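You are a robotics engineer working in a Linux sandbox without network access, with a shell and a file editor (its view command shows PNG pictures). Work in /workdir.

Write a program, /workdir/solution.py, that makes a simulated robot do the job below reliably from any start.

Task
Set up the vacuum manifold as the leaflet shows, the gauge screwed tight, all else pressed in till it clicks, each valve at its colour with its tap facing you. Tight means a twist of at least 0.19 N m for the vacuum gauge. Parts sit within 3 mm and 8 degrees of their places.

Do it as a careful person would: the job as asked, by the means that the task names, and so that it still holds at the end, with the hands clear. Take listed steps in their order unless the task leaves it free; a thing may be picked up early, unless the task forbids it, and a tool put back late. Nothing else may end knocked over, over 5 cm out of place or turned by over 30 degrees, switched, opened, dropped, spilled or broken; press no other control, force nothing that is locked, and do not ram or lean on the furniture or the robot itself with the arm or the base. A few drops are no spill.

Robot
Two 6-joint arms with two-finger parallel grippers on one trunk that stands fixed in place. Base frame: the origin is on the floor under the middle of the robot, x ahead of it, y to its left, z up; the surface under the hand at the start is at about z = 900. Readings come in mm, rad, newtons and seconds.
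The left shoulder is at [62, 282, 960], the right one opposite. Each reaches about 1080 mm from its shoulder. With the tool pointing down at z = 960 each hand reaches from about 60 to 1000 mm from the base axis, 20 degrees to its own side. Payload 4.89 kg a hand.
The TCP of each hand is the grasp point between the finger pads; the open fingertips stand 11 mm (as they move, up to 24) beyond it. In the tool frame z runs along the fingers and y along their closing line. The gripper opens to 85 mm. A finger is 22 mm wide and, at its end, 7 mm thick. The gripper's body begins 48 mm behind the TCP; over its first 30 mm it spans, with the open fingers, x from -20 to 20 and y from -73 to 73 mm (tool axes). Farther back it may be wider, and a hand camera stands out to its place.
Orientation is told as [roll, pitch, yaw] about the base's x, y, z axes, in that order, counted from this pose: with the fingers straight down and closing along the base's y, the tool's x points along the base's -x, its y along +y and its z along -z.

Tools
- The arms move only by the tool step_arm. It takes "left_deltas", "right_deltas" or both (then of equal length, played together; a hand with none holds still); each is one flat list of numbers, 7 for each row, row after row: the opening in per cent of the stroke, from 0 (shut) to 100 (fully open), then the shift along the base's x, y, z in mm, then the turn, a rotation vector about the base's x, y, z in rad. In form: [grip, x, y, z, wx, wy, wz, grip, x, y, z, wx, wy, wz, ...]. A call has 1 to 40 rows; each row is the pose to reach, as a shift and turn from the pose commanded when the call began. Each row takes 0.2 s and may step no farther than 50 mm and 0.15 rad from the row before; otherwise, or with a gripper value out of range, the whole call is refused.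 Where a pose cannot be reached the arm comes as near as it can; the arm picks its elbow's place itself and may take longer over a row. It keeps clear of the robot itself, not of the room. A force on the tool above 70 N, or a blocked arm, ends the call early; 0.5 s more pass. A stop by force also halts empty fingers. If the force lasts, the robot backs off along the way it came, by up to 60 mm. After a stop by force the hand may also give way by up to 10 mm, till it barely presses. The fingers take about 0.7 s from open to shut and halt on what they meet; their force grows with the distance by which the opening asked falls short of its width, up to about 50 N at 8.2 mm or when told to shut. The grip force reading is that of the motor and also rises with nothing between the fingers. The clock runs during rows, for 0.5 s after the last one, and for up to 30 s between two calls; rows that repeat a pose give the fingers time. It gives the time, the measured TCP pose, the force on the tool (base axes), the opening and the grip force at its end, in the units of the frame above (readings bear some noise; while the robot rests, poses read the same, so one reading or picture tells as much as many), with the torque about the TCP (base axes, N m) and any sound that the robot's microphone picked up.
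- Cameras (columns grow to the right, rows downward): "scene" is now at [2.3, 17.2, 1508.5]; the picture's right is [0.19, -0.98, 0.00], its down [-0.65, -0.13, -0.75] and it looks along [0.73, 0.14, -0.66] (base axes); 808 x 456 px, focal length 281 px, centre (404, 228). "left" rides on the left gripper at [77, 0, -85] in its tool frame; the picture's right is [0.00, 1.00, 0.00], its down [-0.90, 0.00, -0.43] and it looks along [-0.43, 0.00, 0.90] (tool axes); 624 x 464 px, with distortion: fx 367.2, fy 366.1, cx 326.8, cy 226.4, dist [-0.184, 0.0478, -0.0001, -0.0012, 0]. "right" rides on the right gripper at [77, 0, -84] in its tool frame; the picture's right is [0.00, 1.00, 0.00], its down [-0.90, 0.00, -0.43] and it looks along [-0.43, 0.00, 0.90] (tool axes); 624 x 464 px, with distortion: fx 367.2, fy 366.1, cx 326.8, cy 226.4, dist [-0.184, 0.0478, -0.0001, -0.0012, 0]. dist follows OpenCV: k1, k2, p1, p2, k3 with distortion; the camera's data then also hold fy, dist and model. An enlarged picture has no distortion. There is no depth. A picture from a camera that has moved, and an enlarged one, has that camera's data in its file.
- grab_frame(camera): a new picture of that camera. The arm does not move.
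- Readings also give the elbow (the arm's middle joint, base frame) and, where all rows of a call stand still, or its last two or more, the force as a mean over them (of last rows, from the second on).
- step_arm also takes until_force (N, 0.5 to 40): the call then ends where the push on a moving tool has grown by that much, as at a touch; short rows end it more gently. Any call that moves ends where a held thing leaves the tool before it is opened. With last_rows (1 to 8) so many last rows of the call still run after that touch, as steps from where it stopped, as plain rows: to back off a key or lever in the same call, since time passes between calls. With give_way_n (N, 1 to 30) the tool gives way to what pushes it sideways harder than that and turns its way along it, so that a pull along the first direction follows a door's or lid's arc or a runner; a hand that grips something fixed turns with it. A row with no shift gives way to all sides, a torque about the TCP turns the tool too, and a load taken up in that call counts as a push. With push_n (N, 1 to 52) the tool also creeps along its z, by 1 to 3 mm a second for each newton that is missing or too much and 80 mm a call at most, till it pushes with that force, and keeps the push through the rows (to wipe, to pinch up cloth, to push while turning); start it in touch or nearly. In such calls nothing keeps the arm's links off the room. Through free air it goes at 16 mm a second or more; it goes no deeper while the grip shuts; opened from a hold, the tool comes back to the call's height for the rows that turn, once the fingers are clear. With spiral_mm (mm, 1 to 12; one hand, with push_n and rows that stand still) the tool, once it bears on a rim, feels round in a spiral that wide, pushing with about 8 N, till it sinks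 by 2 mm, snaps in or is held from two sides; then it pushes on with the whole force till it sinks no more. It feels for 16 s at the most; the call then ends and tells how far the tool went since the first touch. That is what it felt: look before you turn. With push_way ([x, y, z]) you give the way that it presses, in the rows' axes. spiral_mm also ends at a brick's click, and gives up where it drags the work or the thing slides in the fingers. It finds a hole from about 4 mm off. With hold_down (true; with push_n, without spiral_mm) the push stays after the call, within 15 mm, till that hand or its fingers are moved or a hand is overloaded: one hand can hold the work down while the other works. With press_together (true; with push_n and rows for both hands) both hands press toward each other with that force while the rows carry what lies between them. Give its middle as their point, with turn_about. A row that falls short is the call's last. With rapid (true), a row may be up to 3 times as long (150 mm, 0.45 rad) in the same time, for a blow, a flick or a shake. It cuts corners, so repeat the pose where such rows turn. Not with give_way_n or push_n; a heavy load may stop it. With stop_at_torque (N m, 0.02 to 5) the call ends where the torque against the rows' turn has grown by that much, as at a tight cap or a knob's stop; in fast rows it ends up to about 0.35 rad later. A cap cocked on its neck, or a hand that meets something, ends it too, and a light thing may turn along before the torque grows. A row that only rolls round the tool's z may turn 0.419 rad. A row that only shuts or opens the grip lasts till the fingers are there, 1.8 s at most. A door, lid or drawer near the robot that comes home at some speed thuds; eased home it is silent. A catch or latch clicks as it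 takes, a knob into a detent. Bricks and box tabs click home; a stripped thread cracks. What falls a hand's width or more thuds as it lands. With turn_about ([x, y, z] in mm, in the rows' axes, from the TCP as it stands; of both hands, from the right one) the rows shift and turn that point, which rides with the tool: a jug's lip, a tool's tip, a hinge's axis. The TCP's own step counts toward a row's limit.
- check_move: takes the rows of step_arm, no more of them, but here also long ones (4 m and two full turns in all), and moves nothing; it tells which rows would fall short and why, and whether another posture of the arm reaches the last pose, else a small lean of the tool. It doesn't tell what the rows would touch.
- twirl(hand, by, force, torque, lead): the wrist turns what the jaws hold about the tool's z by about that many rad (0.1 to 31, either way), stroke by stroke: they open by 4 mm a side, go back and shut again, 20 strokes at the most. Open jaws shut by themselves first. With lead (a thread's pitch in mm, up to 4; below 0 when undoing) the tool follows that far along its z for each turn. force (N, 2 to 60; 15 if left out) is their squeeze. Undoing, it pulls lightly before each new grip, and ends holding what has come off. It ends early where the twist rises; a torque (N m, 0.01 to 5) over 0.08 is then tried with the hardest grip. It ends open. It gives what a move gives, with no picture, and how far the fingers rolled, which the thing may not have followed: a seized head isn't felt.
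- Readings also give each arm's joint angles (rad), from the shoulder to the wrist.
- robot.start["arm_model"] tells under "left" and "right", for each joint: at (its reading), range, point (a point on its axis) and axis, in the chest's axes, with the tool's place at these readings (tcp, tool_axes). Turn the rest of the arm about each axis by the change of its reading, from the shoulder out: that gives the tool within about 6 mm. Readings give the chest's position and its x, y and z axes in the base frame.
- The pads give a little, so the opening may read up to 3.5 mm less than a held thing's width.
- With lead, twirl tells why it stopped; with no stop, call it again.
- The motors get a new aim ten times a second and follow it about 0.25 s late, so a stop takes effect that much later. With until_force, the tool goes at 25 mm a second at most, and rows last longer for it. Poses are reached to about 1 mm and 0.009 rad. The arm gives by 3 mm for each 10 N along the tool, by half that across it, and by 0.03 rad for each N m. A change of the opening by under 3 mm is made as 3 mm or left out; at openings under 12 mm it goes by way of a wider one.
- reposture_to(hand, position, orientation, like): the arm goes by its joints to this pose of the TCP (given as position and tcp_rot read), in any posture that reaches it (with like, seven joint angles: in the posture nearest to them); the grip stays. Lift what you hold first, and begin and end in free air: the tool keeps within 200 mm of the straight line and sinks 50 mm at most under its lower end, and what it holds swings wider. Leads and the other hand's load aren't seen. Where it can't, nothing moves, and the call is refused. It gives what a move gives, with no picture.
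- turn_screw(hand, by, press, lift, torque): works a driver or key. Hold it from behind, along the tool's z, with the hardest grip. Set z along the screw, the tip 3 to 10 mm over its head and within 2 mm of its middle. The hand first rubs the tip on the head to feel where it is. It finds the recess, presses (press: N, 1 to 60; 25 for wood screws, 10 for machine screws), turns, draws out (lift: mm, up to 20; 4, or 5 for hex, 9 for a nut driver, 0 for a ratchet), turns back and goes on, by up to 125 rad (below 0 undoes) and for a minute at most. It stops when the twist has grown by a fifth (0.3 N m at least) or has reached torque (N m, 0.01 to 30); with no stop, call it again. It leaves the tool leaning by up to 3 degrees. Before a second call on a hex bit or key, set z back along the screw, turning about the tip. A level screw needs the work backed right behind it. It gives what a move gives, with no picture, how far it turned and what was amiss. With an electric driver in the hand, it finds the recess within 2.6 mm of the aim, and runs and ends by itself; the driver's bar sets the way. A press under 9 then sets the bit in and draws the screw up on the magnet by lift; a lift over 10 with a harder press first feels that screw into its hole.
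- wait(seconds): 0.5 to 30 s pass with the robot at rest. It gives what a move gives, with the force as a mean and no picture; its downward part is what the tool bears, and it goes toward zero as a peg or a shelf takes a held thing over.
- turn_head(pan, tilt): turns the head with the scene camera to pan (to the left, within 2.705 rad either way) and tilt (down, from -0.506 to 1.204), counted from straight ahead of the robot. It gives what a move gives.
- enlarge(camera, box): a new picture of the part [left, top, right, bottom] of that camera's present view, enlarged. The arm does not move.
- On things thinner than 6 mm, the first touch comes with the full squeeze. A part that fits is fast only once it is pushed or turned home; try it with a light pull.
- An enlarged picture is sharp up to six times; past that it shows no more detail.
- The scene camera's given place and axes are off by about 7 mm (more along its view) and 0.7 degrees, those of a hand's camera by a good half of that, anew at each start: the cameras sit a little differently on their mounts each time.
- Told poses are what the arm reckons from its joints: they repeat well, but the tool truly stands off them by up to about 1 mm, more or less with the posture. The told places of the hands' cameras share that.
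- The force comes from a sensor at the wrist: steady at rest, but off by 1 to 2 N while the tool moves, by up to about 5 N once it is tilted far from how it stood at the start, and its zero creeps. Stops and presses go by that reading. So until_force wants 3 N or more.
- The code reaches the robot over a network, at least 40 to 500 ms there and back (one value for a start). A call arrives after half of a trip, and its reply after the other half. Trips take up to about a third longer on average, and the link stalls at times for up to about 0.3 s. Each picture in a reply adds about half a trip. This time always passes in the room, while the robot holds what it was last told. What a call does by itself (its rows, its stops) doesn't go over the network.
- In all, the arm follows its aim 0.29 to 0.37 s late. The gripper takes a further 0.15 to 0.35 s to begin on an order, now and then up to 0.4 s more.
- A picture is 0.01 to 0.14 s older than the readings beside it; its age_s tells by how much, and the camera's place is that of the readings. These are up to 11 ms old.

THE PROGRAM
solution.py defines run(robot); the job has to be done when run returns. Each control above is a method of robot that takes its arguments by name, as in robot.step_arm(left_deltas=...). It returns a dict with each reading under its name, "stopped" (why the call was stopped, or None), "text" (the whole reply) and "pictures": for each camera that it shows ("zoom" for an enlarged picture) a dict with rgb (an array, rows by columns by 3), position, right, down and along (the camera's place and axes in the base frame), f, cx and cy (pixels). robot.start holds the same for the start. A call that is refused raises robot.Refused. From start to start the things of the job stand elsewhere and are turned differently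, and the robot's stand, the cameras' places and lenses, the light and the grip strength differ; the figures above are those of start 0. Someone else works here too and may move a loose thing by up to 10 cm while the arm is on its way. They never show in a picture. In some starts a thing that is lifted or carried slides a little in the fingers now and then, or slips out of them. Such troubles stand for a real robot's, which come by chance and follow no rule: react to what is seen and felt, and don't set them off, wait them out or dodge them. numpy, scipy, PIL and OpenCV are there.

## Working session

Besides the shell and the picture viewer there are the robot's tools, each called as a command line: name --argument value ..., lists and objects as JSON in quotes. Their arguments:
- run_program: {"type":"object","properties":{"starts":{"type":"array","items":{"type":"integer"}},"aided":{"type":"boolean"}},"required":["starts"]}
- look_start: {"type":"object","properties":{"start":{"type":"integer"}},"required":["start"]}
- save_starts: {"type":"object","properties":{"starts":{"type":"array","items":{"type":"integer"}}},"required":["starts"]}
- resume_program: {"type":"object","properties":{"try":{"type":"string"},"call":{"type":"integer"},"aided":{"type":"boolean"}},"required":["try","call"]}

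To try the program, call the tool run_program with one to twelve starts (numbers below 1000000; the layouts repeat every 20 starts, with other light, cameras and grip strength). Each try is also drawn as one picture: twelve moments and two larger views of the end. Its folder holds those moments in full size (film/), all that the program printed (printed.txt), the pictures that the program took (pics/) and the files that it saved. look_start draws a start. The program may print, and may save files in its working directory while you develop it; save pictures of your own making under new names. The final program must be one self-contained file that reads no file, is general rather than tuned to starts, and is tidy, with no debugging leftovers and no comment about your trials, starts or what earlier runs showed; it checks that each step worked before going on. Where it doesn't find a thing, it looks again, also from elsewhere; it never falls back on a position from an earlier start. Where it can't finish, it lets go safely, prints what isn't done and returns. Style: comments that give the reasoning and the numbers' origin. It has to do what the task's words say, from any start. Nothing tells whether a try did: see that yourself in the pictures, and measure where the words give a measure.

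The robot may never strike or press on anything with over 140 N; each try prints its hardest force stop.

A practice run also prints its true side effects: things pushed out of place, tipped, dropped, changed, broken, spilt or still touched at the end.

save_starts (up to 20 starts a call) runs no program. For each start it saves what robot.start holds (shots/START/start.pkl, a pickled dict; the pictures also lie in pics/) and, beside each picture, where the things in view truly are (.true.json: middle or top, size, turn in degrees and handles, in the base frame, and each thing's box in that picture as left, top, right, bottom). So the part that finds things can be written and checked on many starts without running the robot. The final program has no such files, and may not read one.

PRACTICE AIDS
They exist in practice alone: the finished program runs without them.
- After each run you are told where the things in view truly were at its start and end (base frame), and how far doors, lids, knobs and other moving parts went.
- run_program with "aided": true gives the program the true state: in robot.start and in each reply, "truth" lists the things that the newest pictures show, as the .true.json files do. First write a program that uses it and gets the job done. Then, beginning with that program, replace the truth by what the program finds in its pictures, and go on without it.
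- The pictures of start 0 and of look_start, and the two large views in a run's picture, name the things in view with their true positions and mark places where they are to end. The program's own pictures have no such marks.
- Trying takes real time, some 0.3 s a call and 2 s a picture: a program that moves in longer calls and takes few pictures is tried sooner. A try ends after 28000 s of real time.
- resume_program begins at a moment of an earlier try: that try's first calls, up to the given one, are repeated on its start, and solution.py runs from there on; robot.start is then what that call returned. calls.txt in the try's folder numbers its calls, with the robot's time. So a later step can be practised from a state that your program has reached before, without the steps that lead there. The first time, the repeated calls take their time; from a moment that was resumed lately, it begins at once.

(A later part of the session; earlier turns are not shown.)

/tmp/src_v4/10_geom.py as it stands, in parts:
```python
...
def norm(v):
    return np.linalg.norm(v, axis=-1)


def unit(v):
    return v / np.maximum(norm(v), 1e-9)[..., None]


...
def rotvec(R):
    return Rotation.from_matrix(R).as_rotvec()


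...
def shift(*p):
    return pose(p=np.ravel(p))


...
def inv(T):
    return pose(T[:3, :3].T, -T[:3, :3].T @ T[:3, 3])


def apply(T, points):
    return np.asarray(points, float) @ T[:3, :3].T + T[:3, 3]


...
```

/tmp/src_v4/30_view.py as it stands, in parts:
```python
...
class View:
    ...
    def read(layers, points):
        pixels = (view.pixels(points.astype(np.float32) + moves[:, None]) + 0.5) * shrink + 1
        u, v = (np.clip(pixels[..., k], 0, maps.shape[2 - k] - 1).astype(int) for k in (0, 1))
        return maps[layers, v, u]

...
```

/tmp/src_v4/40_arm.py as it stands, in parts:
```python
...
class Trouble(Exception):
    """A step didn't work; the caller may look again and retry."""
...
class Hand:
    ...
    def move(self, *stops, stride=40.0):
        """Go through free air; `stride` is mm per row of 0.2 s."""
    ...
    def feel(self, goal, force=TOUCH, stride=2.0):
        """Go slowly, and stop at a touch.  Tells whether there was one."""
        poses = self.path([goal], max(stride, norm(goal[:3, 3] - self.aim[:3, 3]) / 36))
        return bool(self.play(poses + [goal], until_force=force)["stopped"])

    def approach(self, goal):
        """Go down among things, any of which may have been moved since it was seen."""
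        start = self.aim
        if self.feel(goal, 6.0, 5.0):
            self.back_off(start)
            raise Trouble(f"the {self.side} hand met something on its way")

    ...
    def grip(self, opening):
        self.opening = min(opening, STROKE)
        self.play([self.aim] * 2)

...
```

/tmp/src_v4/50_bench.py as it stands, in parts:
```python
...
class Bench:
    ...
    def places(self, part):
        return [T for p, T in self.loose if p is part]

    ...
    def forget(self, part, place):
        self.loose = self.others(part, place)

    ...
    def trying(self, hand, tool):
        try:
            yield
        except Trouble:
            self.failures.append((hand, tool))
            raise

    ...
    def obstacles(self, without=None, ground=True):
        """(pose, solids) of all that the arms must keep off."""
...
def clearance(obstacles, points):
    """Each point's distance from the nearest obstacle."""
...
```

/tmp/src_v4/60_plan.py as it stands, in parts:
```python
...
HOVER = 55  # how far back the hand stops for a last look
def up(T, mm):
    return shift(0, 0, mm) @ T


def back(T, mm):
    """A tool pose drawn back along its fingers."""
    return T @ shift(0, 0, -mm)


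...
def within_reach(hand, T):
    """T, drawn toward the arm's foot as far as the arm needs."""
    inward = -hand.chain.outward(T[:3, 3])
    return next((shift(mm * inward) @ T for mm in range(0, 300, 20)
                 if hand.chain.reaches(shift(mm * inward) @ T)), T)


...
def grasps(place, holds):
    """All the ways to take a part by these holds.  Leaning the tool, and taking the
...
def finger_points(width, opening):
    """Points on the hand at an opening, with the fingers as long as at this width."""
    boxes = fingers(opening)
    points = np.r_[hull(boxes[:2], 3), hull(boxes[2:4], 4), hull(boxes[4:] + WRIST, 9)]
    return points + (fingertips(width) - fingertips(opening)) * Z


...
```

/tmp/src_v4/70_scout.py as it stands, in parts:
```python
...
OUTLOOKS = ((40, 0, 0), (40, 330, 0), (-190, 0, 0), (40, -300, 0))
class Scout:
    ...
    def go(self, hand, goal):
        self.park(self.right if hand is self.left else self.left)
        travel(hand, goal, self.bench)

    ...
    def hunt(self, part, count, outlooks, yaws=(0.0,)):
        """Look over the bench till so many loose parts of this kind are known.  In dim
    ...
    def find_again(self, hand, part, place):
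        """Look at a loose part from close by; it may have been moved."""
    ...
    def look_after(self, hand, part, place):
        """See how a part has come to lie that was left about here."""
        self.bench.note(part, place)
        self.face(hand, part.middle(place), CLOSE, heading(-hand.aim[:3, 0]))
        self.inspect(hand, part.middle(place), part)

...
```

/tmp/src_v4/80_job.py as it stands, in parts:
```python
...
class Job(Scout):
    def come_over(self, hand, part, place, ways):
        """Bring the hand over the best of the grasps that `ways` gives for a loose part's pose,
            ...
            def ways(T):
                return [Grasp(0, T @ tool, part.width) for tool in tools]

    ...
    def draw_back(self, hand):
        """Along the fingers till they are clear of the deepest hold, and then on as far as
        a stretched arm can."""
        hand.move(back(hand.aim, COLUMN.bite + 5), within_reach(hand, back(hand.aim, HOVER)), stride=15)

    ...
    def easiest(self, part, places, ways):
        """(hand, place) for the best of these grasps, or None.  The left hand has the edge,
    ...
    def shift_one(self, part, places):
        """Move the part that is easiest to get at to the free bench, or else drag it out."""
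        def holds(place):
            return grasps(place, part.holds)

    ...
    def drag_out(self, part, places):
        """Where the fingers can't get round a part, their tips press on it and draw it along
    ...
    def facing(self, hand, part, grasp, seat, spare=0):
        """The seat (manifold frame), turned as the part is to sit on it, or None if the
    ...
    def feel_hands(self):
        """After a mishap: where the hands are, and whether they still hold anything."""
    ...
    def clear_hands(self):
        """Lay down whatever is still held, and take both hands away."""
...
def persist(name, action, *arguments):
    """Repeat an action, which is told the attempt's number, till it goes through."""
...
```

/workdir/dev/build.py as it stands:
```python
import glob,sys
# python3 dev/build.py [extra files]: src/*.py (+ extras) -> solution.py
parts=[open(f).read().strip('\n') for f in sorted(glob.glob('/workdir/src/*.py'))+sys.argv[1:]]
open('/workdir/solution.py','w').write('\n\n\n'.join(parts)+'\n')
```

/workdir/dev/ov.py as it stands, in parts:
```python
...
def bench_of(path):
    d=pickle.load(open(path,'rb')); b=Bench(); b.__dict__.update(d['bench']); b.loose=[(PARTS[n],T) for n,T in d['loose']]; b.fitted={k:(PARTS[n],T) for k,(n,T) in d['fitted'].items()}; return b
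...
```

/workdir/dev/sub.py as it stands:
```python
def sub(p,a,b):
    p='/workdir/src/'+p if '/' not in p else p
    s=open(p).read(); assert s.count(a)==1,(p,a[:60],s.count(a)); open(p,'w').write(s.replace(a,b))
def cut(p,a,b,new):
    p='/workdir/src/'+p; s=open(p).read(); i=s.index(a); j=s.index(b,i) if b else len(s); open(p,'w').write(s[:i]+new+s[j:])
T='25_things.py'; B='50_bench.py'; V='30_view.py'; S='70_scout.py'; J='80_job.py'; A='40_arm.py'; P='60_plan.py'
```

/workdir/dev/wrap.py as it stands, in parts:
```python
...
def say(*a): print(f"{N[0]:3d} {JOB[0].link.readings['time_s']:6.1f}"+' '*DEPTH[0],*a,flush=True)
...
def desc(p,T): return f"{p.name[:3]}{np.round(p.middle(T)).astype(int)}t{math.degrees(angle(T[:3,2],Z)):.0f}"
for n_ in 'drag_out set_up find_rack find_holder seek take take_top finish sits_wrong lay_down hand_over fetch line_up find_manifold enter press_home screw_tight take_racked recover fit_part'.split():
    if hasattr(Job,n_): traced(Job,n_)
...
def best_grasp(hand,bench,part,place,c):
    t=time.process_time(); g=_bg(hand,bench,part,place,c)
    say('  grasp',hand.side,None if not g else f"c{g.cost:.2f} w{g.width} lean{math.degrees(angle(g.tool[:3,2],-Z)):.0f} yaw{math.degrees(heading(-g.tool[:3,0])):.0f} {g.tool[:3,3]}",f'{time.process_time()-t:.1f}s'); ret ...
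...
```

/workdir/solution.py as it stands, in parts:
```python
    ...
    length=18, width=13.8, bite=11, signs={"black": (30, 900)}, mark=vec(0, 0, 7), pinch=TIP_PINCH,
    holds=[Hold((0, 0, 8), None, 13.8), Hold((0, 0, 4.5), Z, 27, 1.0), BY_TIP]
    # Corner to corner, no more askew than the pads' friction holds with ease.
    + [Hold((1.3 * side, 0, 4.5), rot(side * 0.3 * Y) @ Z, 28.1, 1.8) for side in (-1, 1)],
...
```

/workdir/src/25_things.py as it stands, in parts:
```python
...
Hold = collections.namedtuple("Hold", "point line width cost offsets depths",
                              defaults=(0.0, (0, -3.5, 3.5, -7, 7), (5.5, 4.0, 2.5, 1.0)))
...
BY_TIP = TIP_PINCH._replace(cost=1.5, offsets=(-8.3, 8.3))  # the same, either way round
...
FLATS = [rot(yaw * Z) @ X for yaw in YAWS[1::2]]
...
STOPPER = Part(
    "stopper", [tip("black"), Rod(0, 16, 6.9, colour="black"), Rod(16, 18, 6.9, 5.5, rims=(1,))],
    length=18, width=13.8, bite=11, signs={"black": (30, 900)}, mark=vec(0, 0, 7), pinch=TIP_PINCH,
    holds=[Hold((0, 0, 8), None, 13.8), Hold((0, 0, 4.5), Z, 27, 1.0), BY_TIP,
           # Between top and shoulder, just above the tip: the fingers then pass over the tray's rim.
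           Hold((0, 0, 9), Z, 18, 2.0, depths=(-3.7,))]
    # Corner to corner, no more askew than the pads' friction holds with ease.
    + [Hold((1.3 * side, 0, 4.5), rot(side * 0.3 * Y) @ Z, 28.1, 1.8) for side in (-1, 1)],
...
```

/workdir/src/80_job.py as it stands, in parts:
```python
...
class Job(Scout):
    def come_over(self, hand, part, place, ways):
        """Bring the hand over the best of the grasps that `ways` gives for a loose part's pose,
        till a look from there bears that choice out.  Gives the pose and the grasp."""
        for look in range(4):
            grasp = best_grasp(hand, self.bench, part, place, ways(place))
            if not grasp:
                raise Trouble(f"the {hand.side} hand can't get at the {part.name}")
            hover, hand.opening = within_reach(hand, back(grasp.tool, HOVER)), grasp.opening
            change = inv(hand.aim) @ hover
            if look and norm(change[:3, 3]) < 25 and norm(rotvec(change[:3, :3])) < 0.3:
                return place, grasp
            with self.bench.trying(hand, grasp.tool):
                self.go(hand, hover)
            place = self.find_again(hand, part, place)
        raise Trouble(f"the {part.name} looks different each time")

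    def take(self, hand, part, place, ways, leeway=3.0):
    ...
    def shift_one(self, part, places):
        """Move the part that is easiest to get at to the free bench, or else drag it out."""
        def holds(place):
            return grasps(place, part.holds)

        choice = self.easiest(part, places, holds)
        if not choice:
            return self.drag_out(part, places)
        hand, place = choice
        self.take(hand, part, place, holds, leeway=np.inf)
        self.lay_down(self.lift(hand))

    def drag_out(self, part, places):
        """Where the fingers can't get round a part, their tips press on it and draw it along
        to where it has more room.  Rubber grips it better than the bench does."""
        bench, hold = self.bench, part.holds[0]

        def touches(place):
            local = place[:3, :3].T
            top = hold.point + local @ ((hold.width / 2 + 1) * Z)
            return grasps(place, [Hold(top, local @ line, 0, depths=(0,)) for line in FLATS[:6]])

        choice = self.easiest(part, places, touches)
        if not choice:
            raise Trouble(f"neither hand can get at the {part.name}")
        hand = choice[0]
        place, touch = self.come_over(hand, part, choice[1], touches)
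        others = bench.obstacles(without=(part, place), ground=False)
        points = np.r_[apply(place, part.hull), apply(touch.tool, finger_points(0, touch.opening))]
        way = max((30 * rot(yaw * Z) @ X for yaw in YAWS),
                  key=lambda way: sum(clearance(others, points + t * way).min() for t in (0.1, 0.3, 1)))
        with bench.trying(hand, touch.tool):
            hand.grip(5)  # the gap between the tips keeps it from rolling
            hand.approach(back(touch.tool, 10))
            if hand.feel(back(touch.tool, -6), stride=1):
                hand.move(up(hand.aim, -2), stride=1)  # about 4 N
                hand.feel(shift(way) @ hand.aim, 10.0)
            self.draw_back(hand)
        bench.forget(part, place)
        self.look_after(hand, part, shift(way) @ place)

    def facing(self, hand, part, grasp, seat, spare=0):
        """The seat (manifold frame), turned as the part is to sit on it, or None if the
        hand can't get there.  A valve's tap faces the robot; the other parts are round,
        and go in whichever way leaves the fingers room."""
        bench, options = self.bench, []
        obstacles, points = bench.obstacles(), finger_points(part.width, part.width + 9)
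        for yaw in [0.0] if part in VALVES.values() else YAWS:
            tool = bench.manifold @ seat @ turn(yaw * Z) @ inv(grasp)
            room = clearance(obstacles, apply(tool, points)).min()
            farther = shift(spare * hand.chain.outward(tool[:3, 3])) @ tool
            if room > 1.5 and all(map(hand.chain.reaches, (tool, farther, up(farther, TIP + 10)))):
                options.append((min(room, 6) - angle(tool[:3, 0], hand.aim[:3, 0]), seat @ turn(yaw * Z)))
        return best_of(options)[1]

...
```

```bash
cd /workdir && python3 dev/t_why.py 036_start15 535 stopper; python3 dev/t_why.py 036_start0 49 stopper | tail -14; python3 - <<'E'
__name__='x'
exec(open('/workdir/dev/ov.py').read())
b=bench_of('/workdir/runs/036_start15/s535.pkl')
for p,T in b.loose:
    if p is STOPPER: L=inv(b.manifold)@T; print(L[:3,3],L[:3,2], b.manifold[:3,3])
E
```

```text
sto[803  39 911]t90h124
  left 0 13.8 {'room': 120, 'ground': 720} -99
  left 1 27 {'room': 100, 'ground': 100} -99
  left 2 5.6 {'room': 80, 'ground': 256} -99
  left 3 18 {'room': 50} -99
  left 4 28.1 {'room': 98, 'ground': 102} -99
  left 5 28.1 {'room': 100, 'ground': 100} -99
  right 0 13.8 {'room': 120, 'ground': 720} -99
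  right 1 27 {'room': 100, 'ground': 100} -99
  right 2 5.6 {'room': 80, 'ground': 256} -99
  right 3 18 {'room': 50} -99
  right 4 28.1 {'room': 98, 'ground': 102} -99
  right 5 28.1 {'room': 100, 'ground': 100} -99
  right 5 28.1 {'OK': 72, 'ground': 114, 'reach': 6, 'room': 4, 'way': 4} 87.8
sto[635 516 911]t91h-149
  left 0 13.8 {'room': 116, 'ground': 722, 'OK': 2} 65.0
  left 1 27 {'room': 92, 'ground': 108} -99
  left 2 5.6 {'room': 78, 'ground': 258} -99
  left 3 18 {'OK': 20, 'way': 6, 'room': 22, 'ground': 2} 87.6
  left 4 28.1 {'room': 72, 'OK': 22, 'ground': 106} 97.1
  left 5 28.1 {'room': 92, 'ground': 108} -99
  right 0 13.8 {'room': 116, 'ground': 722, 'reach': 2} -99
  right 1 27 {'room': 92, 'ground': 108} -99
  right 2 5.6 {'room': 78, 'ground': 258} -99
  right 3 18 {'reach': 20, 'way': 6, 'room': 22, 'ground': 2} -99
  right 4 28.1 {'room': 72, 'reach': 22, 'ground': 106} -99
  right 5 28.1 {'room': 92, 'ground': 108} -99
[  44.12 -109.61  -53.25] [-0.55  0.83 -0.  ] [761.19 144.96 964.13]
```

```bash
cd /workdir && python3 - <<'E'
exec(open('/workdir/dev/sub.py').read())
cut(J,"    def drag_out(self","    def facing(self",'''    def roll_out(self, part, places):
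        """Where the fingers can't get round a part, their shut tips press on it and roll it
        toward the side with more room.  It goes half as far as they do."""
        bench, hold = self.bench, part.holds[0]

        def touches(place):
            """Best with the tips' long side across the part, which is the way it rolls."""
            local = place[:3, :3].T
            top = hold.point + local @ ((hold.width / 2 + 1) * Z)
            return grasps(place, [Hold(top, local @ line, 0, 1 - abs(line @ place[:3, 2]), depths=(0,))
                                  for line in FLATS[:6]])

        choice = self.easiest(part, places, touches)
        if not choice:
            raise Trouble(f"neither hand can get at the {part.name}")
        hand = choice[0]
        place, touch = self.come_over(hand, part, choice[1], touches)
        others = bench.obstacles(without=(part, place), ground=False)
        points = np.r_[apply(place, part.hull), apply(touch.tool, finger_points(0, touch.opening))]
        way = max((mm * unit(np.cross(place[:3, 2], Z)) for mm in (30, -30)),
                  key=lambda way: sum(clearance(others, points + t * way).min() for t in (0.1, 0.3, 1)))
        with bench.trying(hand, touch.tool):
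            hand.grip(0)
            hand.approach(back(touch.tool, 10))
            if hand.feel(back(touch.tool, -6), stride=1):
                hand.move(up(hand.aim, -2), stride=1)  # about 4 N
                hand.feel(shift(way) @ hand.aim, 10.0)
            self.draw_back(hand)
        bench.forget(part, place)
        self.look_after(hand, part, shift(way / 2) @ place)

''')
sub(J,"or else drag it out.","or else roll it out.")
sub(J,"return self.drag_out(part, places)","return self.roll_out(part, places)")
sub(J,'''        for look in range(4):
            grasp = best_grasp(hand, self.bench, part, place, ways(place))
            if not grasp:
                raise Trouble(f"the {hand.side} hand can't get at the {part.name}")
            hover, hand.opening = within_reach(hand, back(grasp.tool, HOVER)), grasp.opening
            change = inv(hand.aim) @ hover
            if look and norm(change[:3, 3]) < 25 and norm(rotvec(change[:3, :3])) < 0.3:
                return place, grasp
            with self.bench.trying(hand, grasp.tool):
                self.go(hand, hover)
            place = self.find_again(hand, part, place)
        raise Trouble(f"the {part.name} looks different each time")
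''','''        for looks in range(4):
            if looks:
                place = self.find_again(hand, part, place)
            grasp = best_grasp(hand, self.bench, part, place, ways(place))
            if not grasp:
                raise Trouble(f"the {hand.side} hand can't get at the {part.name}")
            hover, hand.opening = within_reach(hand, back(grasp.tool, HOVER)), grasp.opening
            change = inv(hand.aim) @ hover
            if looks and norm(change[:3, 3]) < 25 and norm(rotvec(change[:3, :3])) < 0.3:
                break
            with self.bench.trying(hand, grasp.tool):
                self.go(hand, hover)
        return place, grasp
''')
sub(J,"till a look from there bears that choice out.  Gives the pose and the grasp.","till a look from there bears that choice out, or three have been taken.  Gives the pose\n        and the grasp.")
E
sed -i 's/drag_out/roll_out/' dev/wrap.py
cat > dev/x15.py <<'E'
# roll each loose stopper once; then shift each stopper by the shoulder hold alone, twice
def main(robot):
    j=Job(robot); b=j.bench
    persist('look',j.get_ready); j.hunt(STOPPER,2,OUTLOOKS)
    all_holds=STOPPER.holds
    for p,T in [(p,T) for p,T in b.loose if p is STOPPER][::-1]:
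        try:
            STOPPER.holds=[all_holds[3]]
            j.shift_one(p,[T]); U=b.places(p)[-1]; say('!! SHOULDER',desc(p,T),'->',desc(p,U))
            STOPPER.holds=all_holds
            j.roll_out(p,[U]); V=b.places(p)[-1]; say('!! ROLL',desc(p,U),'->',desc(p,V))
            STOPPER.holds=[all_holds[3]]
            j.shift_one(p,[V]); U=b.places(p)[-1]; say('!! SHOULDER',desc(p,V),'->',desc(p,U))
        except Trouble as e: say('!! FAIL',desc(p,T),e); j.feel_hands()
    j.clear_hands()
E
python3 dev/build.py dev/wrap.py dev/x15.py; timeout 400 python3 dev/mc2.py v
```

```text
red valve [0.8 2.  2.1 2.2 3.4] none 0 8
```

run_program --starts '[0,8,12]' --aided true

```text
start 0: the program ran to its end; ended at 152 s after 74 calls; force stops 0; side effects: none; picture: runs/038_start0/film.png
truly, at the start (base frame, mm): vacuum gauge middle [657.0, -248.0, 950.0], turned -90.0 degrees; luer stopper middle [635.0, 515.0, 911.0], turned 25.0 degrees; luer stopper middle [709.0, 73.0, 911.0], turned -106.0 degrees; red luer valve middle [661.0, 306.0, 912.0], turned -45.0 degrees; yellow luer valve middle [617.0, 465.0, 931.0], turned -90.0 degrees; green luer valve middle [687.0, 465.0, 931.0], turned -90.0 degrees; blue luer valve middle [557.0, 349.0, 912.0], turned 72.0 degrees; binding column middle [622.0, -140.0, 942.0], turned -90.0 degrees; binding column middle [622.0, -190.0, 942.0], turned -90.0 degrees; binding column middle [692.0, -140.0, 942.0], turned -90.0 degrees; binding column middle [692.0, -190.0, 942.0], turned -90.0 degrees; vacuum manifold middle [607.0, 108.0, 934.0], turned -90.0 degrees; valve holder middle [657.0, 410.0, 912.0], turned -90.0 degrees; manifold tray middle [657.0, 110.0, 906.0], turned -90.0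 degrees
truly, at the end (base frame, mm): vacuum gauge middle [657.0, -248.0, 950.0], turned -90.0 degrees; luer stopper middle [635.0, 517.0, 911.0], turned 120.0 degrees; luer stopper middle [723.0, 71.0, 911.0], turned -19.0 degrees; red luer valve middle [661.0, 306.0, 912.0], turned -45.0 degrees; yellow luer valve middle [618.0, 465.0, 931.0], turned -90.0 degrees; green luer valve middle [688.0, 465.0, 931.0], turned -90.0 degrees; blue luer valve middle [557.0, 349.0, 912.0], turned 72.0 degrees; binding column middle [622.0, -140.0, 942.0], turned -90.0 degrees; binding column middle [622.0, -190.0, 942.0], turned -90.0 degrees; binding column middle [692.0, -140.0, 942.0], turned -90.0 degrees; binding column middle [692.0, -190.0, 942.0], turned -90.0 degrees; valve holder middle [657.0, 410.0, 912.0], turned -90.0 degrees
 60  119.9  !! the fingers didn't shut on the stopper as they should
 60  119.9 !! FAIL sto[710  72 911]t91 the fingers didn't shut on the stopper as they should
 72  147.7  !! the fingers didn't shut on the stopper as they should
 72  147.7 !! FAIL sto[636 514 911]t91 the fingers didn't shut on the stopper as they should
cpu 30

start 8: the program ran to its end; ended at 163 s after 103 calls; force stops 0; side effects: none; picture: runs/038_start8/film.png
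truly, at the start (base frame, mm): vacuum gauge middle [807.0, -248.0, 950.0], turned -90.0 degrees; luer stopper middle [857.0, 87.0, 911.0], turned -112.0 degrees; luer stopper middle [786.0, 504.0, 911.0], turned 64.0 degrees; red luer valve middle [835.0, 305.0, 912.0], turned -52.0 degrees; yellow luer valve middle [695.0, 453.0, 912.0], turned -91.0 degrees; green luer valve middle [880.0, 438.0, 912.0], turned 177.0 degrees; blue luer valve middle [729.0, 300.0, 912.0], turned 33.0 degrees; binding column middle [772.0, -140.0, 942.0], turned -90.0 degrees; binding column middle [772.0, -190.0, 942.0], turned -90.0 degrees; binding column middle [842.0, -140.0, 942.0], turned -90.0 degrees; binding column middle [842.0, -190.0, 942.0], turned -90.0 degrees; vacuum manifold middle [757.0, 108.0, 934.0], turned -90.0 degrees
truly, at the end (base frame, mm): vacuum gauge middle [807.0, -248.0, 950.0], turned -90.0 degrees; luer stopper middle [852.0, 91.0, 911.0], turned 69.0 degrees; luer stopper middle [573.0, -25.0, 907.0], turned -118.0 degrees; red luer valve middle [835.0, 305.0, 912.0], turned -52.0 degrees; yellow luer valve middle [695.0, 453.0, 912.0], turned -91.0 degrees; green luer valve middle [880.0, 438.0, 912.0], turned 177.0 degrees; blue luer valve middle [729.0, 300.0, 912.0], turned 33.0 degrees; binding column middle [772.0, -140.0, 942.0], turned -90.0 degrees; binding column middle [772.0, -190.0, 942.0], turned -90.0 degrees; binding column middle [842.0, -140.0, 942.0], turned -90.0 degrees; binding column middle [842.0, -190.0, 942.0], turned -90.0 degrees
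truly, parts that move: rear unit fourth drawer slides from 0 (shut) to 300 (open) mm: 0 at the start, 0 to 0 on the way, 0 at the end
 60   87.8  !! the fingers didn't shut on the stopper as they should
 60   87.8 !! FAIL sto[857  88 911]t90 the fingers didn't shut on the stopper as they should
 78  121.4 !! SHOULDER sto[786 504 911]t90 -> sto[579  -9 907]t92
 90  141.4 !! ROLL sto[579  -9 907]t92 -> sto[572 -24 907]t91
101  158.6  !! the fingers didn't shut on the stopper as they should
101  158.6 !! FAIL sto[786 504 911]t90 the fingers didn't shut on the stopper as they should
cpu 28

start 12: the program ran to its end; ended at 131 s after 84 calls; force stops 0; side effects: none; picture: runs/038_start12/film.png
truly, at the start (base frame, mm): vacuum gauge middle [757.0, -298.0, 950.0], turned -90.0 degrees; luer stopper middle [866.0, 23.0, 911.0], turned 68.0 degrees; luer stopper middle [644.0, 365.0, 911.0], turned 13.0 degrees; red luer valve middle [879.0, 334.0, 912.0], turned -93.0 degrees; yellow luer valve middle [732.0, 467.0, 916.0], turned -93.0 degrees; green luer valve middle [876.0, 453.0, 912.0], turned 131.0 degrees; blue luer valve middle [717.0, 360.0, 931.0], turned -90.0 degrees; binding column middle [722.0, -190.0, 942.0], turned -90.0 degrees; binding column middle [722.0, -240.0, 942.0], turned -90.0 degrees; binding column middle [792.0, -190.0, 942.0], turned -90.0 degrees; binding column middle [792.0, -240.0, 942.0], turned -90.0 degrees; valve holder middle [757.0, 360.0, 912.0], turned -90.0 degrees; column holder middle [757.0, -240.0, 921.0], turned -90.0 degrees; vacuum manifold middle [707.0, 58.0, 934.0], turned -90.0 degrees; manifold tray middle [757.0, 60.0, 906.0], turned -90.0 degrees
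truly, at the end (base frame, mm): vacuum gauge middle [757.0, -298.0, 950.0], turned -90.0 degrees; luer stopper middle [866.0, 86.0, 911.0], turned 157.0 degrees; luer stopper middle [643.0, 362.0, 911.0], turned -78.0 degrees; red luer valve middle [879.0, 334.0, 912.0], turned -93.0 degrees; yellow luer valve middle [732.0, 467.0, 916.0], turned -93.0 degrees; green luer valve middle [876.0, 453.0, 912.0], turned 131.0 degrees; blue luer valve middle [717.0, 360.0, 931.0], turned -90.0 degrees; binding column middle [722.0, -190.0, 942.0], turned -90.0 degrees; binding column middle [722.0, -240.0, 942.0], turned -90.0 degrees; binding column middle [792.0, -190.0, 942.0], turned -90.0 degrees; binding column middle [792.0, -240.0, 942.0], turned -90.0 degrees
 70  104.8  !! the fingers didn't shut on the stopper as they should
 70  104.8 !! FAIL sto[865  24 910]t90 the fingers didn't shut on the stopper as they should
 82  126.8  !! the fingers didn't shut on the stopper as they should
 82  126.8 !! FAIL sto[644 365 910]t90 the fingers didn't shut on the stopper as they should
cpu 38
```

```bash
cd /workdir && for s in 0 8 12; do echo == $s; grep -v "fit " runs/038_start$s/log.txt | grep -v spot | cut -c1-170 | tail -n +11 | head -30; done; sed -n 52,62p runs/038_start0/calls.txt | cut -c1-200
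```

```text
== 0
 35   56.0   leaflet (array([797.07, 568.83, 899.19]), 17.2)
 35   56.0 find_holder
 48   60.3   grasp left c2.06 w18 lean1 yaw-18 [711.93  76.61 939.03] 0.0s
 48   60.3   grasp right c2.06 w18 lean1 yaw-18 [711.93  76.61 939.03] 0.0s
 48   60.3 take left stopper  
 48   60.3    grasp left c2.06 w18 lean1 yaw-18 [711.93  76.61 939.03] 0.0s
 52   97.1    grasp left c2.07 w18 lean2 yaw-17 [710.66  76.85 939.25] 0.0s
 58  114.9    shut left 0.0 17.6 [-2.1 -7.4  9.4]
 60  119.9  !! the fingers didn't shut on the stopper as they should
 60  119.9 !! FAIL sto[710  72 911]t91 the fingers didn't shut on the stopper as they should
 60  119.9   grasp left c2.60 w18 lean15 yaw-59 [635.68 505.58 938.14] 0.0s
 60  119.9   grasp right None 0.6s
 60  119.9 take left stopper  
 60  119.9    grasp left c2.60 w18 lean15 yaw-59 [635.68 505.58 938.14] 0.0s
 64  127.5    grasp left c2.15 w18 lean4 yaw-59 [629.07 512.93 939.35] 0.0s
 68  139.6    . step_arm left stopped in row 2 (left hand): the held thing left the tool; the commanded p [] [629.7, 512.7, 941.8] [0.3, -1.0, 0.3]
 70  143.2    shut left 0.0 37.7 [ 0.7 -1.2  0.1]
 72  147.7  !! the fingers didn't shut on the stopper as they should
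 72  147.7 !! FAIL sto[636 514 911]t91 the fingers didn't shut on the stopper as they should
== 8
 35   41.4   leaflet (array([858.28, 571.75, 902.9 ]), 21.6)
 35   41.4 find_holder
 48   44.4   grasp left c2.13 w18 lean0 yaw68 [852.8   89.53 939.07] 0.0s
 48   44.4   grasp right c2.64 w18 lean15 yaw68 [850.06  82.79 938.11] 0.1s
 48   44.4 take left stopper  
 48   44.4    grasp left c2.13 w18 lean0 yaw68 [852.8   89.53 939.07] 0.0s
 52   68.8    grasp left c2.03 w18 lean1 yaw68 [852.91  88.78 939.07] 0.0s
 58   83.9    shut left 0.0 11.3 [0.6 0.1 5.6]
 60   87.8  !! the fingers didn't shut on the stopper as they should
 60   87.8 !! FAIL sto[857  88 911]t90 the fingers didn't shut on the stopper as they should
 60   87.8   grasp left c3.18 w18 lean0 yaw63 [793.41 508.47 939.09] 0.1s
 60   87.8   grasp right None 0.3s
 60   87.8 take left stopper  
 60   87.8    grasp left c3.18 w18 lean0 yaw63 [793.41 508.47 939.09] 0.1s
 64   93.9    grasp left c2.67 w18 lean3 yaw65 [794.03 507.55 939.4 ] 0.0s
 69  104.5 lay_down left
 78  121.4 !! SHOULDER sto[786 504 911]t90 -> sto[579  -9 907]t92
 78  121.4 roll_out stopper 
 78  121.4    grasp left c0.04 w0 lean0 yaw75 [582.46 -10.67 939.27] 0.0s
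 78  121.4    grasp right c0.13 w0 lean0 yaw45 [582.46 -10.67 939.27] 0.0s
 78  121.4    grasp left c0.04 w0 lean0 yaw75 [582.46 -10.67 939.27] 0.0s
 81  123.9    grasp left c0.02 w0 lean0 yaw75 [582.54 -10.52 939.22] 0.0s
 82  125.9    shut left 0.0 33.7 [-0.5  0.2  0.1]
 84  132.5    . step_arm left stopped in row 15 (left hand): touch; the commanded pose now lies on the ro [] [582.9, -10.7, 937.2] [-0.3, 0.3, 1.8]
 90  141.4 !! ROLL sto[579  -9 907]t92 -> sto[572 -24 907]t91
 90  141.4   grasp left c2.06 w18 lean1 yaw64 [576.06 -26.52 934.99] 0.0s
 90  141.4   grasp right c2.15 w18 lean1 yaw64 [576.06 -26.52 934.99] 0.0s
 90  141.4 take left stopper  
 90  141.4    grasp left c2.06 w18 lean1 yaw64 [576.06 -26.52 934.99] 0.0s
 93  143.2    grasp left c2.04 w18 lean1 yaw62 [575.15 -26.03 935.04] 0.0s
== 12
 35   44.0   leaflet (array([647.47, 535.01, 897.79]), 11.9)
 35   44.0 find_holder
 58   72.8   grasp left c2.58 w18 lean15 yaw-28 [856.85  23.16 936.96] 0.1s
 58   72.8   grasp right c2.58 w18 lean15 yaw-28 [856.85  23.16 936.96] 0.1s
 58   72.8 take left stopper  
 58   72.8    grasp left c2.58 w18 lean15 yaw-28 [856.85  23.16 936.96] 0.1s
 62   89.6    grasp left c2.53 w18 lean15 yaw-29 [857.95  23.77 937.2 ] 0.1s
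 68  101.0    shut left 0.0 36.0 [-0.2 -0.2 -0.1]
 70  104.8  !! the fingers didn't shut on the stopper as they should
 70  104.8 !! FAIL sto[865  24 910]t90 the fingers didn't shut on the stopper as they should
 70  104.8   grasp left c2.09 w18 lean0 yaw-77 [640.12 364.29 937.87] 0.0s
 70  104.8   grasp right c3.18 w18 lean30 yaw-77 [643.34 350.62 934.11] 0.4s
 70  104.8 take left stopper  
 70  104.8    grasp left c2.09 w18 lean0 yaw-77 [640.12 364.29 937.87] 0.0s
 74  110.6    grasp left c2.10 w18 lean3 yaw-78 [641.39 362.54 938.25] 0.0s
 78  120.2    . step_arm left stopped in row 2 (left hand): the held thing left the tool; the commanded p [] [641.1, 362.1, 940.1] [0.6, -0.1, 1.7]
 80  123.1    shut left 0.0 34.0 [1.4 0.1 2.1]
 82  126.8  !! the fingers didn't shut on the stopper as they should
 82  126.8 !! FAIL sto[644 365 910]t90 the fingers didn't shut on the stopper as they should
52 97.6 s enlarge
53 99.8 s step_arm
54 102.5 s step_arm
55 105.2 s step_arm
56 107.2 s step_arm
57 108.6 s step_arm
58 114.9 s step_arm
59 117.5 s step_arm
60 119.9 s step_arm
61 121.2 s check_move
62 125.2 s step_arm
```

```bash
cd /workdir && python3 - <<'E'
exec(open('/workdir/dev/sub.py').read())
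sub(T,"""    holds=[Hold((0, 0, 8), None, 13.8), Hold((0, 0, 4.5), Z, 27, 1.0), BY_TIP,
           # Between top and shoulder, just above the tip: the fingers then pass over the tray's rim.
           Hold((0, 0, 9), Z, 18, 2.0, depths=(-3.7,))]
""","""    holds=[Hold((0, 0, 8), None, 13.8), Hold((0, 0, 4.5), Z, 27, 1.0), BY_TIP]
""")
E
python3 dev/build.py && python3 dev/lint.py; python3 dev/build.py dev/wrap.py
```

```text
unused def run
unused arg edges eye
unused arg edges eye
unused arg edges eye
unused arg edges gap
max line 110 lines 2163 triple blank 0
```

run_program --starts '[80,100,74,75,76,77,78,79]'

```text
start 80: the program ran to its end; ended at 829 s after 488 calls; force stops 0; side effects: none; picture: runs/039_start80/film.png
truly, at the start (base frame, mm): vacuum gauge middle [657.0, -248.0, 950.0], turned -90.0 degrees; luer stopper middle [635.0, 515.0, 911.0], turned 25.0 degrees; luer stopper middle [709.0, 73.0, 911.0], turned -106.0 degrees; red luer valve middle [661.0, 306.0, 912.0], turned -45.0 degrees; yellow luer valve middle [617.0, 465.0, 931.0], turned -90.0 degrees; green luer valve middle [687.0, 465.0, 931.0], turned -90.0 degrees; blue luer valve middle [557.0, 349.0, 912.0], turned 72.0 degrees; binding column middle [622.0, -140.0, 942.0], turned -90.0 degrees; binding column middle [622.0, -190.0, 942.0], turned -90.0 degrees; binding column middle [692.0, -140.0, 942.0], turned -90.0 degrees; binding column middle [692.0, -190.0, 942.0], turned -90.0 degrees; vacuum manifold middle [607.0, 108.0, 934.0], turned -90.0 degrees; column holder middle [657.0, -190.0, 921.0], turned -90.0 degrees
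truly, at the end (base frame, mm): vacuum gauge middle [613.0, -4.0, 977.0], turned -90.0 degrees; luer stopper middle [612.0, 165.0, 969.0], turned -148.0 degrees; luer stopper middle [612.0, 45.0, 969.0], turned -110.0 degrees; red luer valve middle [607.0, 245.0, 975.0], turned -89.0 degrees; yellow luer valve middle [607.0, 205.0, 975.0], turned -88.0 degrees; green luer valve middle [607.0, 125.0, 975.0], turned -89.0 degrees; blue luer valve middle [608.0, 85.0, 976.0], turned -88.0 degrees; binding column middle [611.0, 245.0, 1022.0], turned -91.0 degrees; binding column middle [612.0, 85.0, 1022.0], turned -90.0 degrees; binding column middle [612.0, 125.0, 1022.0], turned -90.0 degrees; binding column middle [612.0, 205.0, 1022.0], turned -62.0 degrees; valve holder middle [657.0, 410.0, 912.0], turned -90.0 degrees
truly, parts that move: rear unit fourth drawer slides from 0 (shut) to 300 (open) mm: 0 at the start, 0 to 0 on the way, 0 at the end
110  258.7    !! the left arm was stopped: stopped in row 17 (left hand): the held thing left the tool; the commanded po
cpu 92

start 100: the program ran to its end; ended at 1026 s after 460 calls; force stops 0; side effects: none; picture: runs/039_start100/film.png
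truly, at the start (base frame, mm): vacuum gauge middle [657.0, -248.0, 950.0], turned -90.0 degrees; luer stopper middle [635.0, 515.0, 911.0], turned 25.0 degrees; luer stopper middle [709.0, 73.0, 911.0], turned -106.0 degrees; red luer valve middle [661.0, 306.0, 912.0], turned -45.0 degrees; yellow luer valve middle [617.0, 465.0, 931.0], turned -90.0 degrees; green luer valve middle [687.0, 465.0, 931.0], turned -90.0 degrees; blue luer valve middle [557.0, 349.0, 912.0], turned 72.0 degrees; binding column middle [622.0, -140.0, 942.0], turned -90.0 degrees; binding column middle [622.0, -190.0, 942.0], turned -90.0 degrees; binding column middle [692.0, -140.0, 942.0], turned -90.0 degrees; binding column middle [692.0, -190.0, 942.0], turned -90.0 degrees; vacuum manifold middle [607.0, 108.0, 934.0], turned -90.0 degrees; valve holder middle [657.0, 410.0, 912.0], turned -90.0 degrees; manifold tray middle [657.0, 110.0, 906.0], turned -90.0 degrees
truly, at the end (base frame, mm): vacuum gauge middle [612.0, -4.0, 977.0], turned -90.0 degrees; luer stopper middle [612.0, 45.0, 969.0], turned -68.0 degrees; luer stopper middle [612.0, 165.0, 969.0], turned -106.0 degrees; red luer valve middle [607.0, 245.0, 975.0], turned -89.0 degrees; yellow luer valve middle [607.0, 205.0, 975.0], turned -89.0 degrees; green luer valve middle [607.0, 125.0, 975.0], turned -90.0 degrees; blue luer valve middle [607.0, 85.0, 975.0], turned -90.0 degrees; binding column middle [612.0, 245.0, 1022.0], turned -91.0 degrees; binding column middle [612.0, 85.0, 1022.0], turned -90.0 degrees; binding column middle [612.0, 125.0, 1022.0], turned -91.0 degrees; binding column middle [612.0, 205.0, 1022.0], turned -60.0 degrees; valve holder middle [657.0, 410.0, 912.0], turned -90.0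 degrees
truly, parts that move: rear unit fourth drawer slides from 0 (shut) to 300 (open) mm: 0 at the start, 0 to 0 on the way, 0 at the end

cpu 89

start 74: the program ran to its end; ended at 996 s after 521 calls; force stops 2, the hardest at 70 N; side effects: none; picture: runs/039_start74/film.png
truly, at the start (base frame, mm): vacuum gauge middle [757.0, -298.0, 950.0], turned -90.0 degrees; luer stopper middle [837.0, 273.0, 911.0], turned -151.0 degrees; luer stopper middle [679.0, 434.0, 911.0], turned -5.0 degrees; red luer valve middle [885.0, 362.0, 912.0], turned -127.0 degrees; yellow luer valve middle [715.0, 467.0, 916.0], turned -104.0 degrees; green luer valve middle [870.0, 461.0, 912.0], turned 86.0 degrees; blue luer valve middle [717.0, 360.0, 931.0], turned -90.0 degrees; binding column middle [722.0, -190.0, 942.0], turned -90.0 degrees; binding column middle [722.0, -240.0, 942.0], turned -90.0 degrees; binding column middle [792.0, -190.0, 942.0], turned -90.0 degrees; binding column middle [792.0, -240.0, 942.0], turned -90.0 degrees; valve holder middle [757.0, 360.0, 912.0], turned -90.0 degrees; vacuum manifold middle [707.0, 58.0, 934.0], turned -90.0 degrees
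truly, at the end (base frame, mm): vacuum gauge middle [712.0, -54.0, 977.0], turned -90.0 degrees; luer stopper middle [712.0, -5.0, 969.0], turned -128.0 degrees; luer stopper middle [711.0, 115.0, 969.0], turned -104.0 degrees; red luer valve middle [707.0, 194.0, 975.0], turned -87.0 degrees; yellow luer valve middle [707.0, 154.0, 976.0], turned -88.0 degrees; green luer valve middle [707.0, 75.0, 975.0], turned -90.0 degrees; blue luer valve middle [707.0, 35.0, 976.0], turned -89.0 degrees; binding column middle [711.0, 195.0, 1022.0], turned -91.0 degrees; binding column middle [712.0, 35.0, 1022.0], turned -91.0 degrees; binding column middle [711.0, 75.0, 1022.0], turned -90.0 degrees; binding column middle [711.0, 154.0, 1022.0], turned -60.0 degrees
truly, parts that move: rear unit fourth drawer slides from 0 (shut) to 300 (open) mm: 0 at the start, 0 to 0 on the way, 0 at the end; film box flap turns from 0 (shut) to 120 (open) degrees: 16 at the start, 16 to 16 on the way, 16 at the end

cpu 100

start 75: the program ran to its end; ended at 1120 s after 562 calls; force stops 0; side effects: none; picture: runs/039_start75/film.png
truly, at the start (base frame, mm): vacuum gauge middle [807.0, -248.0, 950.0], turned -90.0 degrees; luer stopper middle [902.0, 378.0, 911.0], turned 97.0 degrees; luer stopper middle [839.0, 148.0, 911.0], turned -30.0 degrees; red luer valve middle [903.0, 426.0, 912.0], turned -108.0 degrees; yellow luer valve middle [706.0, 461.0, 912.0], turned -146.0 degrees; green luer valve middle [891.0, 475.0, 912.0], turned -155.0 degrees; blue luer valve middle [730.0, 383.0, 912.0], turned -80.0 degrees; binding column middle [772.0, -140.0, 942.0], turned -90.0 degrees; binding column middle [772.0, -190.0, 942.0], turned -90.0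 degrees; binding column middle [842.0, -140.0, 942.0], turned -90.0 degrees; binding column middle [842.0, -190.0, 942.0], turned -90.0 degrees; vacuum manifold middle [757.0, 108.0, 934.0], turned -90.0 degrees; valve holder middle [807.0, 410.0, 912.0], turned -90.0 degrees; manifold tray middle [807.0, 110.0, 906.0], turned -90.0 degrees
truly, at the end (base frame, mm): vacuum gauge middle [761.0, -4.0, 977.0], turned -90.0 degrees; luer stopper middle [761.0, 45.0, 969.0], turned -26.0 degrees; luer stopper middle [761.0, 165.0, 969.0], turned -105.0 degrees; red luer valve middle [757.0, 245.0, 975.0], turned -87.0 degrees; yellow luer valve middle [757.0, 205.0, 975.0], turned -90.0 degrees; green luer valve middle [756.0, 125.0, 976.0], turned -90.0 degrees; blue luer valve middle [756.0, 85.0, 976.0], turned -89.0 degrees; binding column middle [761.0, 245.0, 1022.0], turned -93.0 degrees; binding column middle [761.0, 205.0, 1022.0], turned -61.0 degrees; binding column middle [761.0, 85.0, 1022.0], turned -90.0 degrees; binding column middle [761.0, 125.0, 1022.0], turned -90.0 degrees
truly, parts that move: rear unit fourth drawer slides from 0 (shut) to 300 (open) mm: 0 at the start, 0 to 0 on the way, 0 at the end; film box flap turns from 0 (shut) to 120 (open) degrees: 16 at the start, 16 to 16 on the way, 16 at the end

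cpu 117

start 76: the program ran to its end; ended at 1479 s after 662 calls; force stops 0; side effects: none; picture: runs/039_start76/film.png
truly, at the start (base frame, mm): vacuum gauge middle [707.0, -298.0, 950.0], turned -90.0 degrees; luer stopper middle [708.0, 277.0, 911.0], turned -149.0 degrees; luer stopper middle [633.0, 300.0, 911.0], turned -102.0 degrees; red luer valve middle [775.0, 298.0, 916.0], turned 47.0 degrees; yellow luer valve middle [694.0, 452.0, 912.0], turned -102.0 degrees; green luer valve middle [788.0, 420.0, 912.0], turned 98.0 degrees; blue luer valve middle [620.0, 369.0, 912.0], turned -106.0 degrees; binding column middle [672.0, -190.0, 942.0], turned -90.0 degrees; binding column middle [672.0, -240.0, 942.0], turned -90.0 degrees; binding column middle [742.0, -190.0, 942.0], turned -90.0 degrees; binding column middle [742.0, -240.0, 942.0], turned -90.0 degrees; vacuum manifold middle [657.0, 58.0, 934.0], turned -90.0 degrees; valve holder middle [707.0, 360.0, 912.0], turned -90.0 degrees; manifold tray middle [707.0, 60.0, 906.0], turned -90.0 degrees; column holder middle [707.0, -240.0, 921.0], turned -90.0 degrees
truly, at the end (base frame, mm): vacuum gauge middle [661.0, -54.0, 977.0], turned -90.0 degrees; luer stopper middle [661.0, 115.0, 969.0], turned -87.0 degrees; luer stopper middle [661.0, -5.0, 969.0], turned 83.0 degrees; red luer valve middle [657.0, 195.0, 976.0], turned -88.0 degrees; yellow luer valve middle [657.0, 155.0, 975.0], turned -90.0 degrees; green luer valve middle [657.0, 75.0, 975.0], turned -86.0 degrees; blue luer valve middle [657.0, 35.0, 976.0], turned -90.0 degrees; binding column middle [661.0, 195.0, 1022.0], turned -89.0 degrees; binding column middle [662.0, 35.0, 1022.0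], turned -90.0 degrees; binding column middle [662.0, 155.0, 1022.0], turned -120.0 degrees; binding column middle [661.0, 75.0, 1022.0], turned -90.0 degrees; leaflet middle [648.0, 764.0, 1033.0], turned -77.0 degrees; valve holder middle [707.0, 360.0, 912.0], turned -90.0 degrees
102  282.2    !! the stopper isn't where it was
160  404.7    !! the right arm was stopped: stopped in row 6 (right hand): the held thing left the tool; the commanded p
cpu 170

start 77: the program ran to its end; ended at 1173 s after 642 calls; force stops 0; side effects: none; picture: runs/039_start77/film.png
truly, at the start (base frame, mm): vacuum gauge middle [657.0, -298.0, 950.0], turned -90.0 degrees; luer stopper middle [790.0, 158.0, 911.0], turned 146.0 degrees; luer stopper middle [714.0, 232.0, 911.0], turned 133.0 degrees; red luer valve middle [766.0, 305.0, 912.0], turned -80.0 degrees; yellow luer valve middle [653.0, 456.0, 912.0], turned 147.0 degrees; green luer valve middle [750.0, 456.0, 912.0], turned -159.0 degrees; blue luer valve middle [580.0, 349.0, 912.0], turned -77.0 degrees; binding column middle [622.0, -190.0, 942.0], turned -90.0 degrees; binding column middle [622.0, -240.0, 942.0], turned -90.0 degrees; binding column middle [692.0, -190.0, 942.0], turned -90.0 degrees; binding column middle [692.0, -240.0, 942.0], turned -90.0 degrees; vacuum manifold middle [607.0, 58.0, 934.0], turned -90.0 degrees; column holder middle [657.0, -240.0, 921.0], turned -90.0 degrees; manifold tray middle [657.0, 60.0, 906.0], turned -90.0 degrees; valve holder middle [657.0, 360.0, 912.0], turned -90.0 degrees
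truly, at the end (base frame, mm): vacuum gauge middle [611.0, -54.0, 977.0], turned -90.0 degrees; luer stopper middle [611.0, -5.0, 969.0], turned -92.0 degrees; luer stopper middle [611.0, 115.0, 969.0], turned -130.0 degrees; red luer valve middle [607.0, 195.0, 975.0], turned -89.0 degrees; yellow luer valve middle [607.0, 155.0, 976.0], turned -90.0 degrees; green luer valve middle [607.0, 75.0, 975.0], turned -90.0 degrees; blue luer valve middle [607.0, 35.0, 976.0], turned -89.0 degrees; binding column middle [611.0, 195.0, 1022.0], turned -91.0 degrees; binding column middle [611.0, 35.0, 1022.0], turned -90.0 degrees; binding column middle [611.0, 75.0, 1022.0], turned -90.0 degrees; binding column middle [611.0, 155.0, 1022.0], turned -60.0 degrees; valve holder middle [657.0, 360.0, 912.0], turned -90.0 degrees; leaflet middle [634.0, 730.0, 1033.0], turned -74.0 degrees
truly, parts that move: rear unit fourth drawer slides from 0 (shut) to 300 (open) mm: 0 at the start, 0 to 0 on the way, 0 at the end
126  283.6    !! the stopper isn't where it was
cpu 135

start 78: the program ran to its end; ended at 1140 s after 547 calls; force stops 0; side effects: none; picture: runs/039_start78/film.png
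truly, at the start (base frame, mm): vacuum gauge middle [757.0, -298.0, 950.0], turned -90.0 degrees; luer stopper middle [837.0, 188.0, 911.0], turned 25.0 degrees; luer stopper middle [673.0, 333.0, 911.0], turned -135.0 degrees; red luer valve middle [798.0, 263.0, 912.0], turned 167.0 degrees; yellow luer valve middle [651.0, 396.0, 912.0], turned 54.0 degrees; green luer valve middle [829.0, 399.0, 912.0], turned -165.0 degrees; blue luer valve middle [658.0, 301.0, 912.0], turned 103.0 degrees; binding column middle [722.0, -190.0, 942.0], turned -90.0 degrees; binding column middle [722.0, -240.0, 942.0], turned -90.0 degrees; binding column middle [792.0, -190.0, 942.0], turned -90.0 degrees; binding column middle [792.0, -240.0, 942.0], turned -90.0 degrees; valve holder middle [757.0, 360.0, 912.0], turned -90.0 degrees; vacuum manifold middle [707.0, 58.0, 934.0], turned -90.0 degrees
truly, at the end (base frame, mm): vacuum gauge middle [711.0, -54.0, 977.0], turned -90.0 degrees; luer stopper middle [711.0, 115.0, 969.0], turned -92.0 degrees; luer stopper middle [711.0, -5.0, 969.0], turned -91.0 degrees; red luer valve middle [707.0, 195.0, 975.0], turned -90.0 degrees; yellow luer valve middle [707.0, 155.0, 976.0], turned -88.0 degrees; green luer valve middle [707.0, 75.0, 976.0], turned -90.0 degrees; blue luer valve middle [706.0, 35.0, 976.0], turned -89.0 degrees; binding column middle [711.0, 195.0, 1022.0], turned -73.0 degrees; binding column middle [711.0, 35.0, 1022.0], turned -90.0 degrees; binding column middle [711.0, 75.0, 1022.0], turned -105.0 degrees; binding column middle [711.0, 155.0, 1022.0], turned -30.0 degrees
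truly, parts that move: rear unit fourth drawer slides from 0 (shut) to 300 (open) mm: 0 at the start, 0 to 0 on the way, 0 at the end

cpu 107

start 79: the program ran to its end; ended at 1365 s after 710 calls; force stops 0; side effects: none; picture: runs/039_start79/film.png
truly, at the start (base frame, mm): vacuum gauge middle [707.0, -298.0, 950.0], turned -90.0 degrees; luer stopper middle [810.0, 43.0, 911.0], turned -97.0 degrees; luer stopper middle [582.0, 121.0, 911.0], turned -49.0 degrees; red luer valve middle [785.0, 392.0, 912.0], turned -70.0 degrees; yellow luer valve middle [692.0, 470.0, 918.0], turned -113.0 degrees; green luer valve middle [745.0, 477.0, 918.0], turned -59.0 degrees; blue luer valve middle [619.0, 441.0, 912.0], turned 120.0 degrees; binding column middle [672.0, -190.0, 942.0], turned -90.0 degrees; binding column middle [672.0, -240.0, 942.0], turned -90.0 degrees; binding column middle [742.0, -190.0, 942.0], turned -90.0 degrees; binding column middle [742.0, -240.0, 942.0], turned -90.0 degrees; column holder middle [707.0, -240.0, 921.0], turned -90.0 degrees; vacuum manifold middle [657.0, 58.0, 934.0], turned -90.0 degrees; manifold tray middle [707.0, 60.0, 906.0], turned -90.0 degrees
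truly, at the end (base frame, mm): vacuum gauge middle [658.0, -54.0, 977.0], turned 55.0 degrees; luer stopper middle [660.0, 115.0, 969.0], turned -80.0 degrees; luer stopper middle [659.0, -5.0, 969.0], turned 122.0 degrees; red luer valve middle [657.0, 195.0, 976.0], turned -90.0 degrees; yellow luer valve middle [656.0, 155.0, 975.0], turned -90.0 degrees; green luer valve middle [655.0, 75.0, 975.0], turned -89.0 degrees; blue luer valve middle [655.0, 35.0, 976.0], turned -89.0 degrees; binding column middle [661.0, 195.0, 1022.0], turned -90.0 degrees; binding column middle [659.0, 35.0, 1022.0], turned -90.0 degrees; binding column middle [660.0, 75.0, 1022.0], turned -90.0 degrees; binding column middle [661.0, 155.0, 1022.0], turned -121.0 degrees; valve holder middle [707.0, 360.0, 912.0], turned -90.0 degrees
truly, parts that move: rear unit fourth drawer slides from 0 (shut) to 300 (open) mm: 0 at the start, 0 to 0 on the way, 0 at the end
 97  148.6   !! the gauge didn't go into its hole
165  248.3   !! the gauge didn't go into its hole
cpu 196
```

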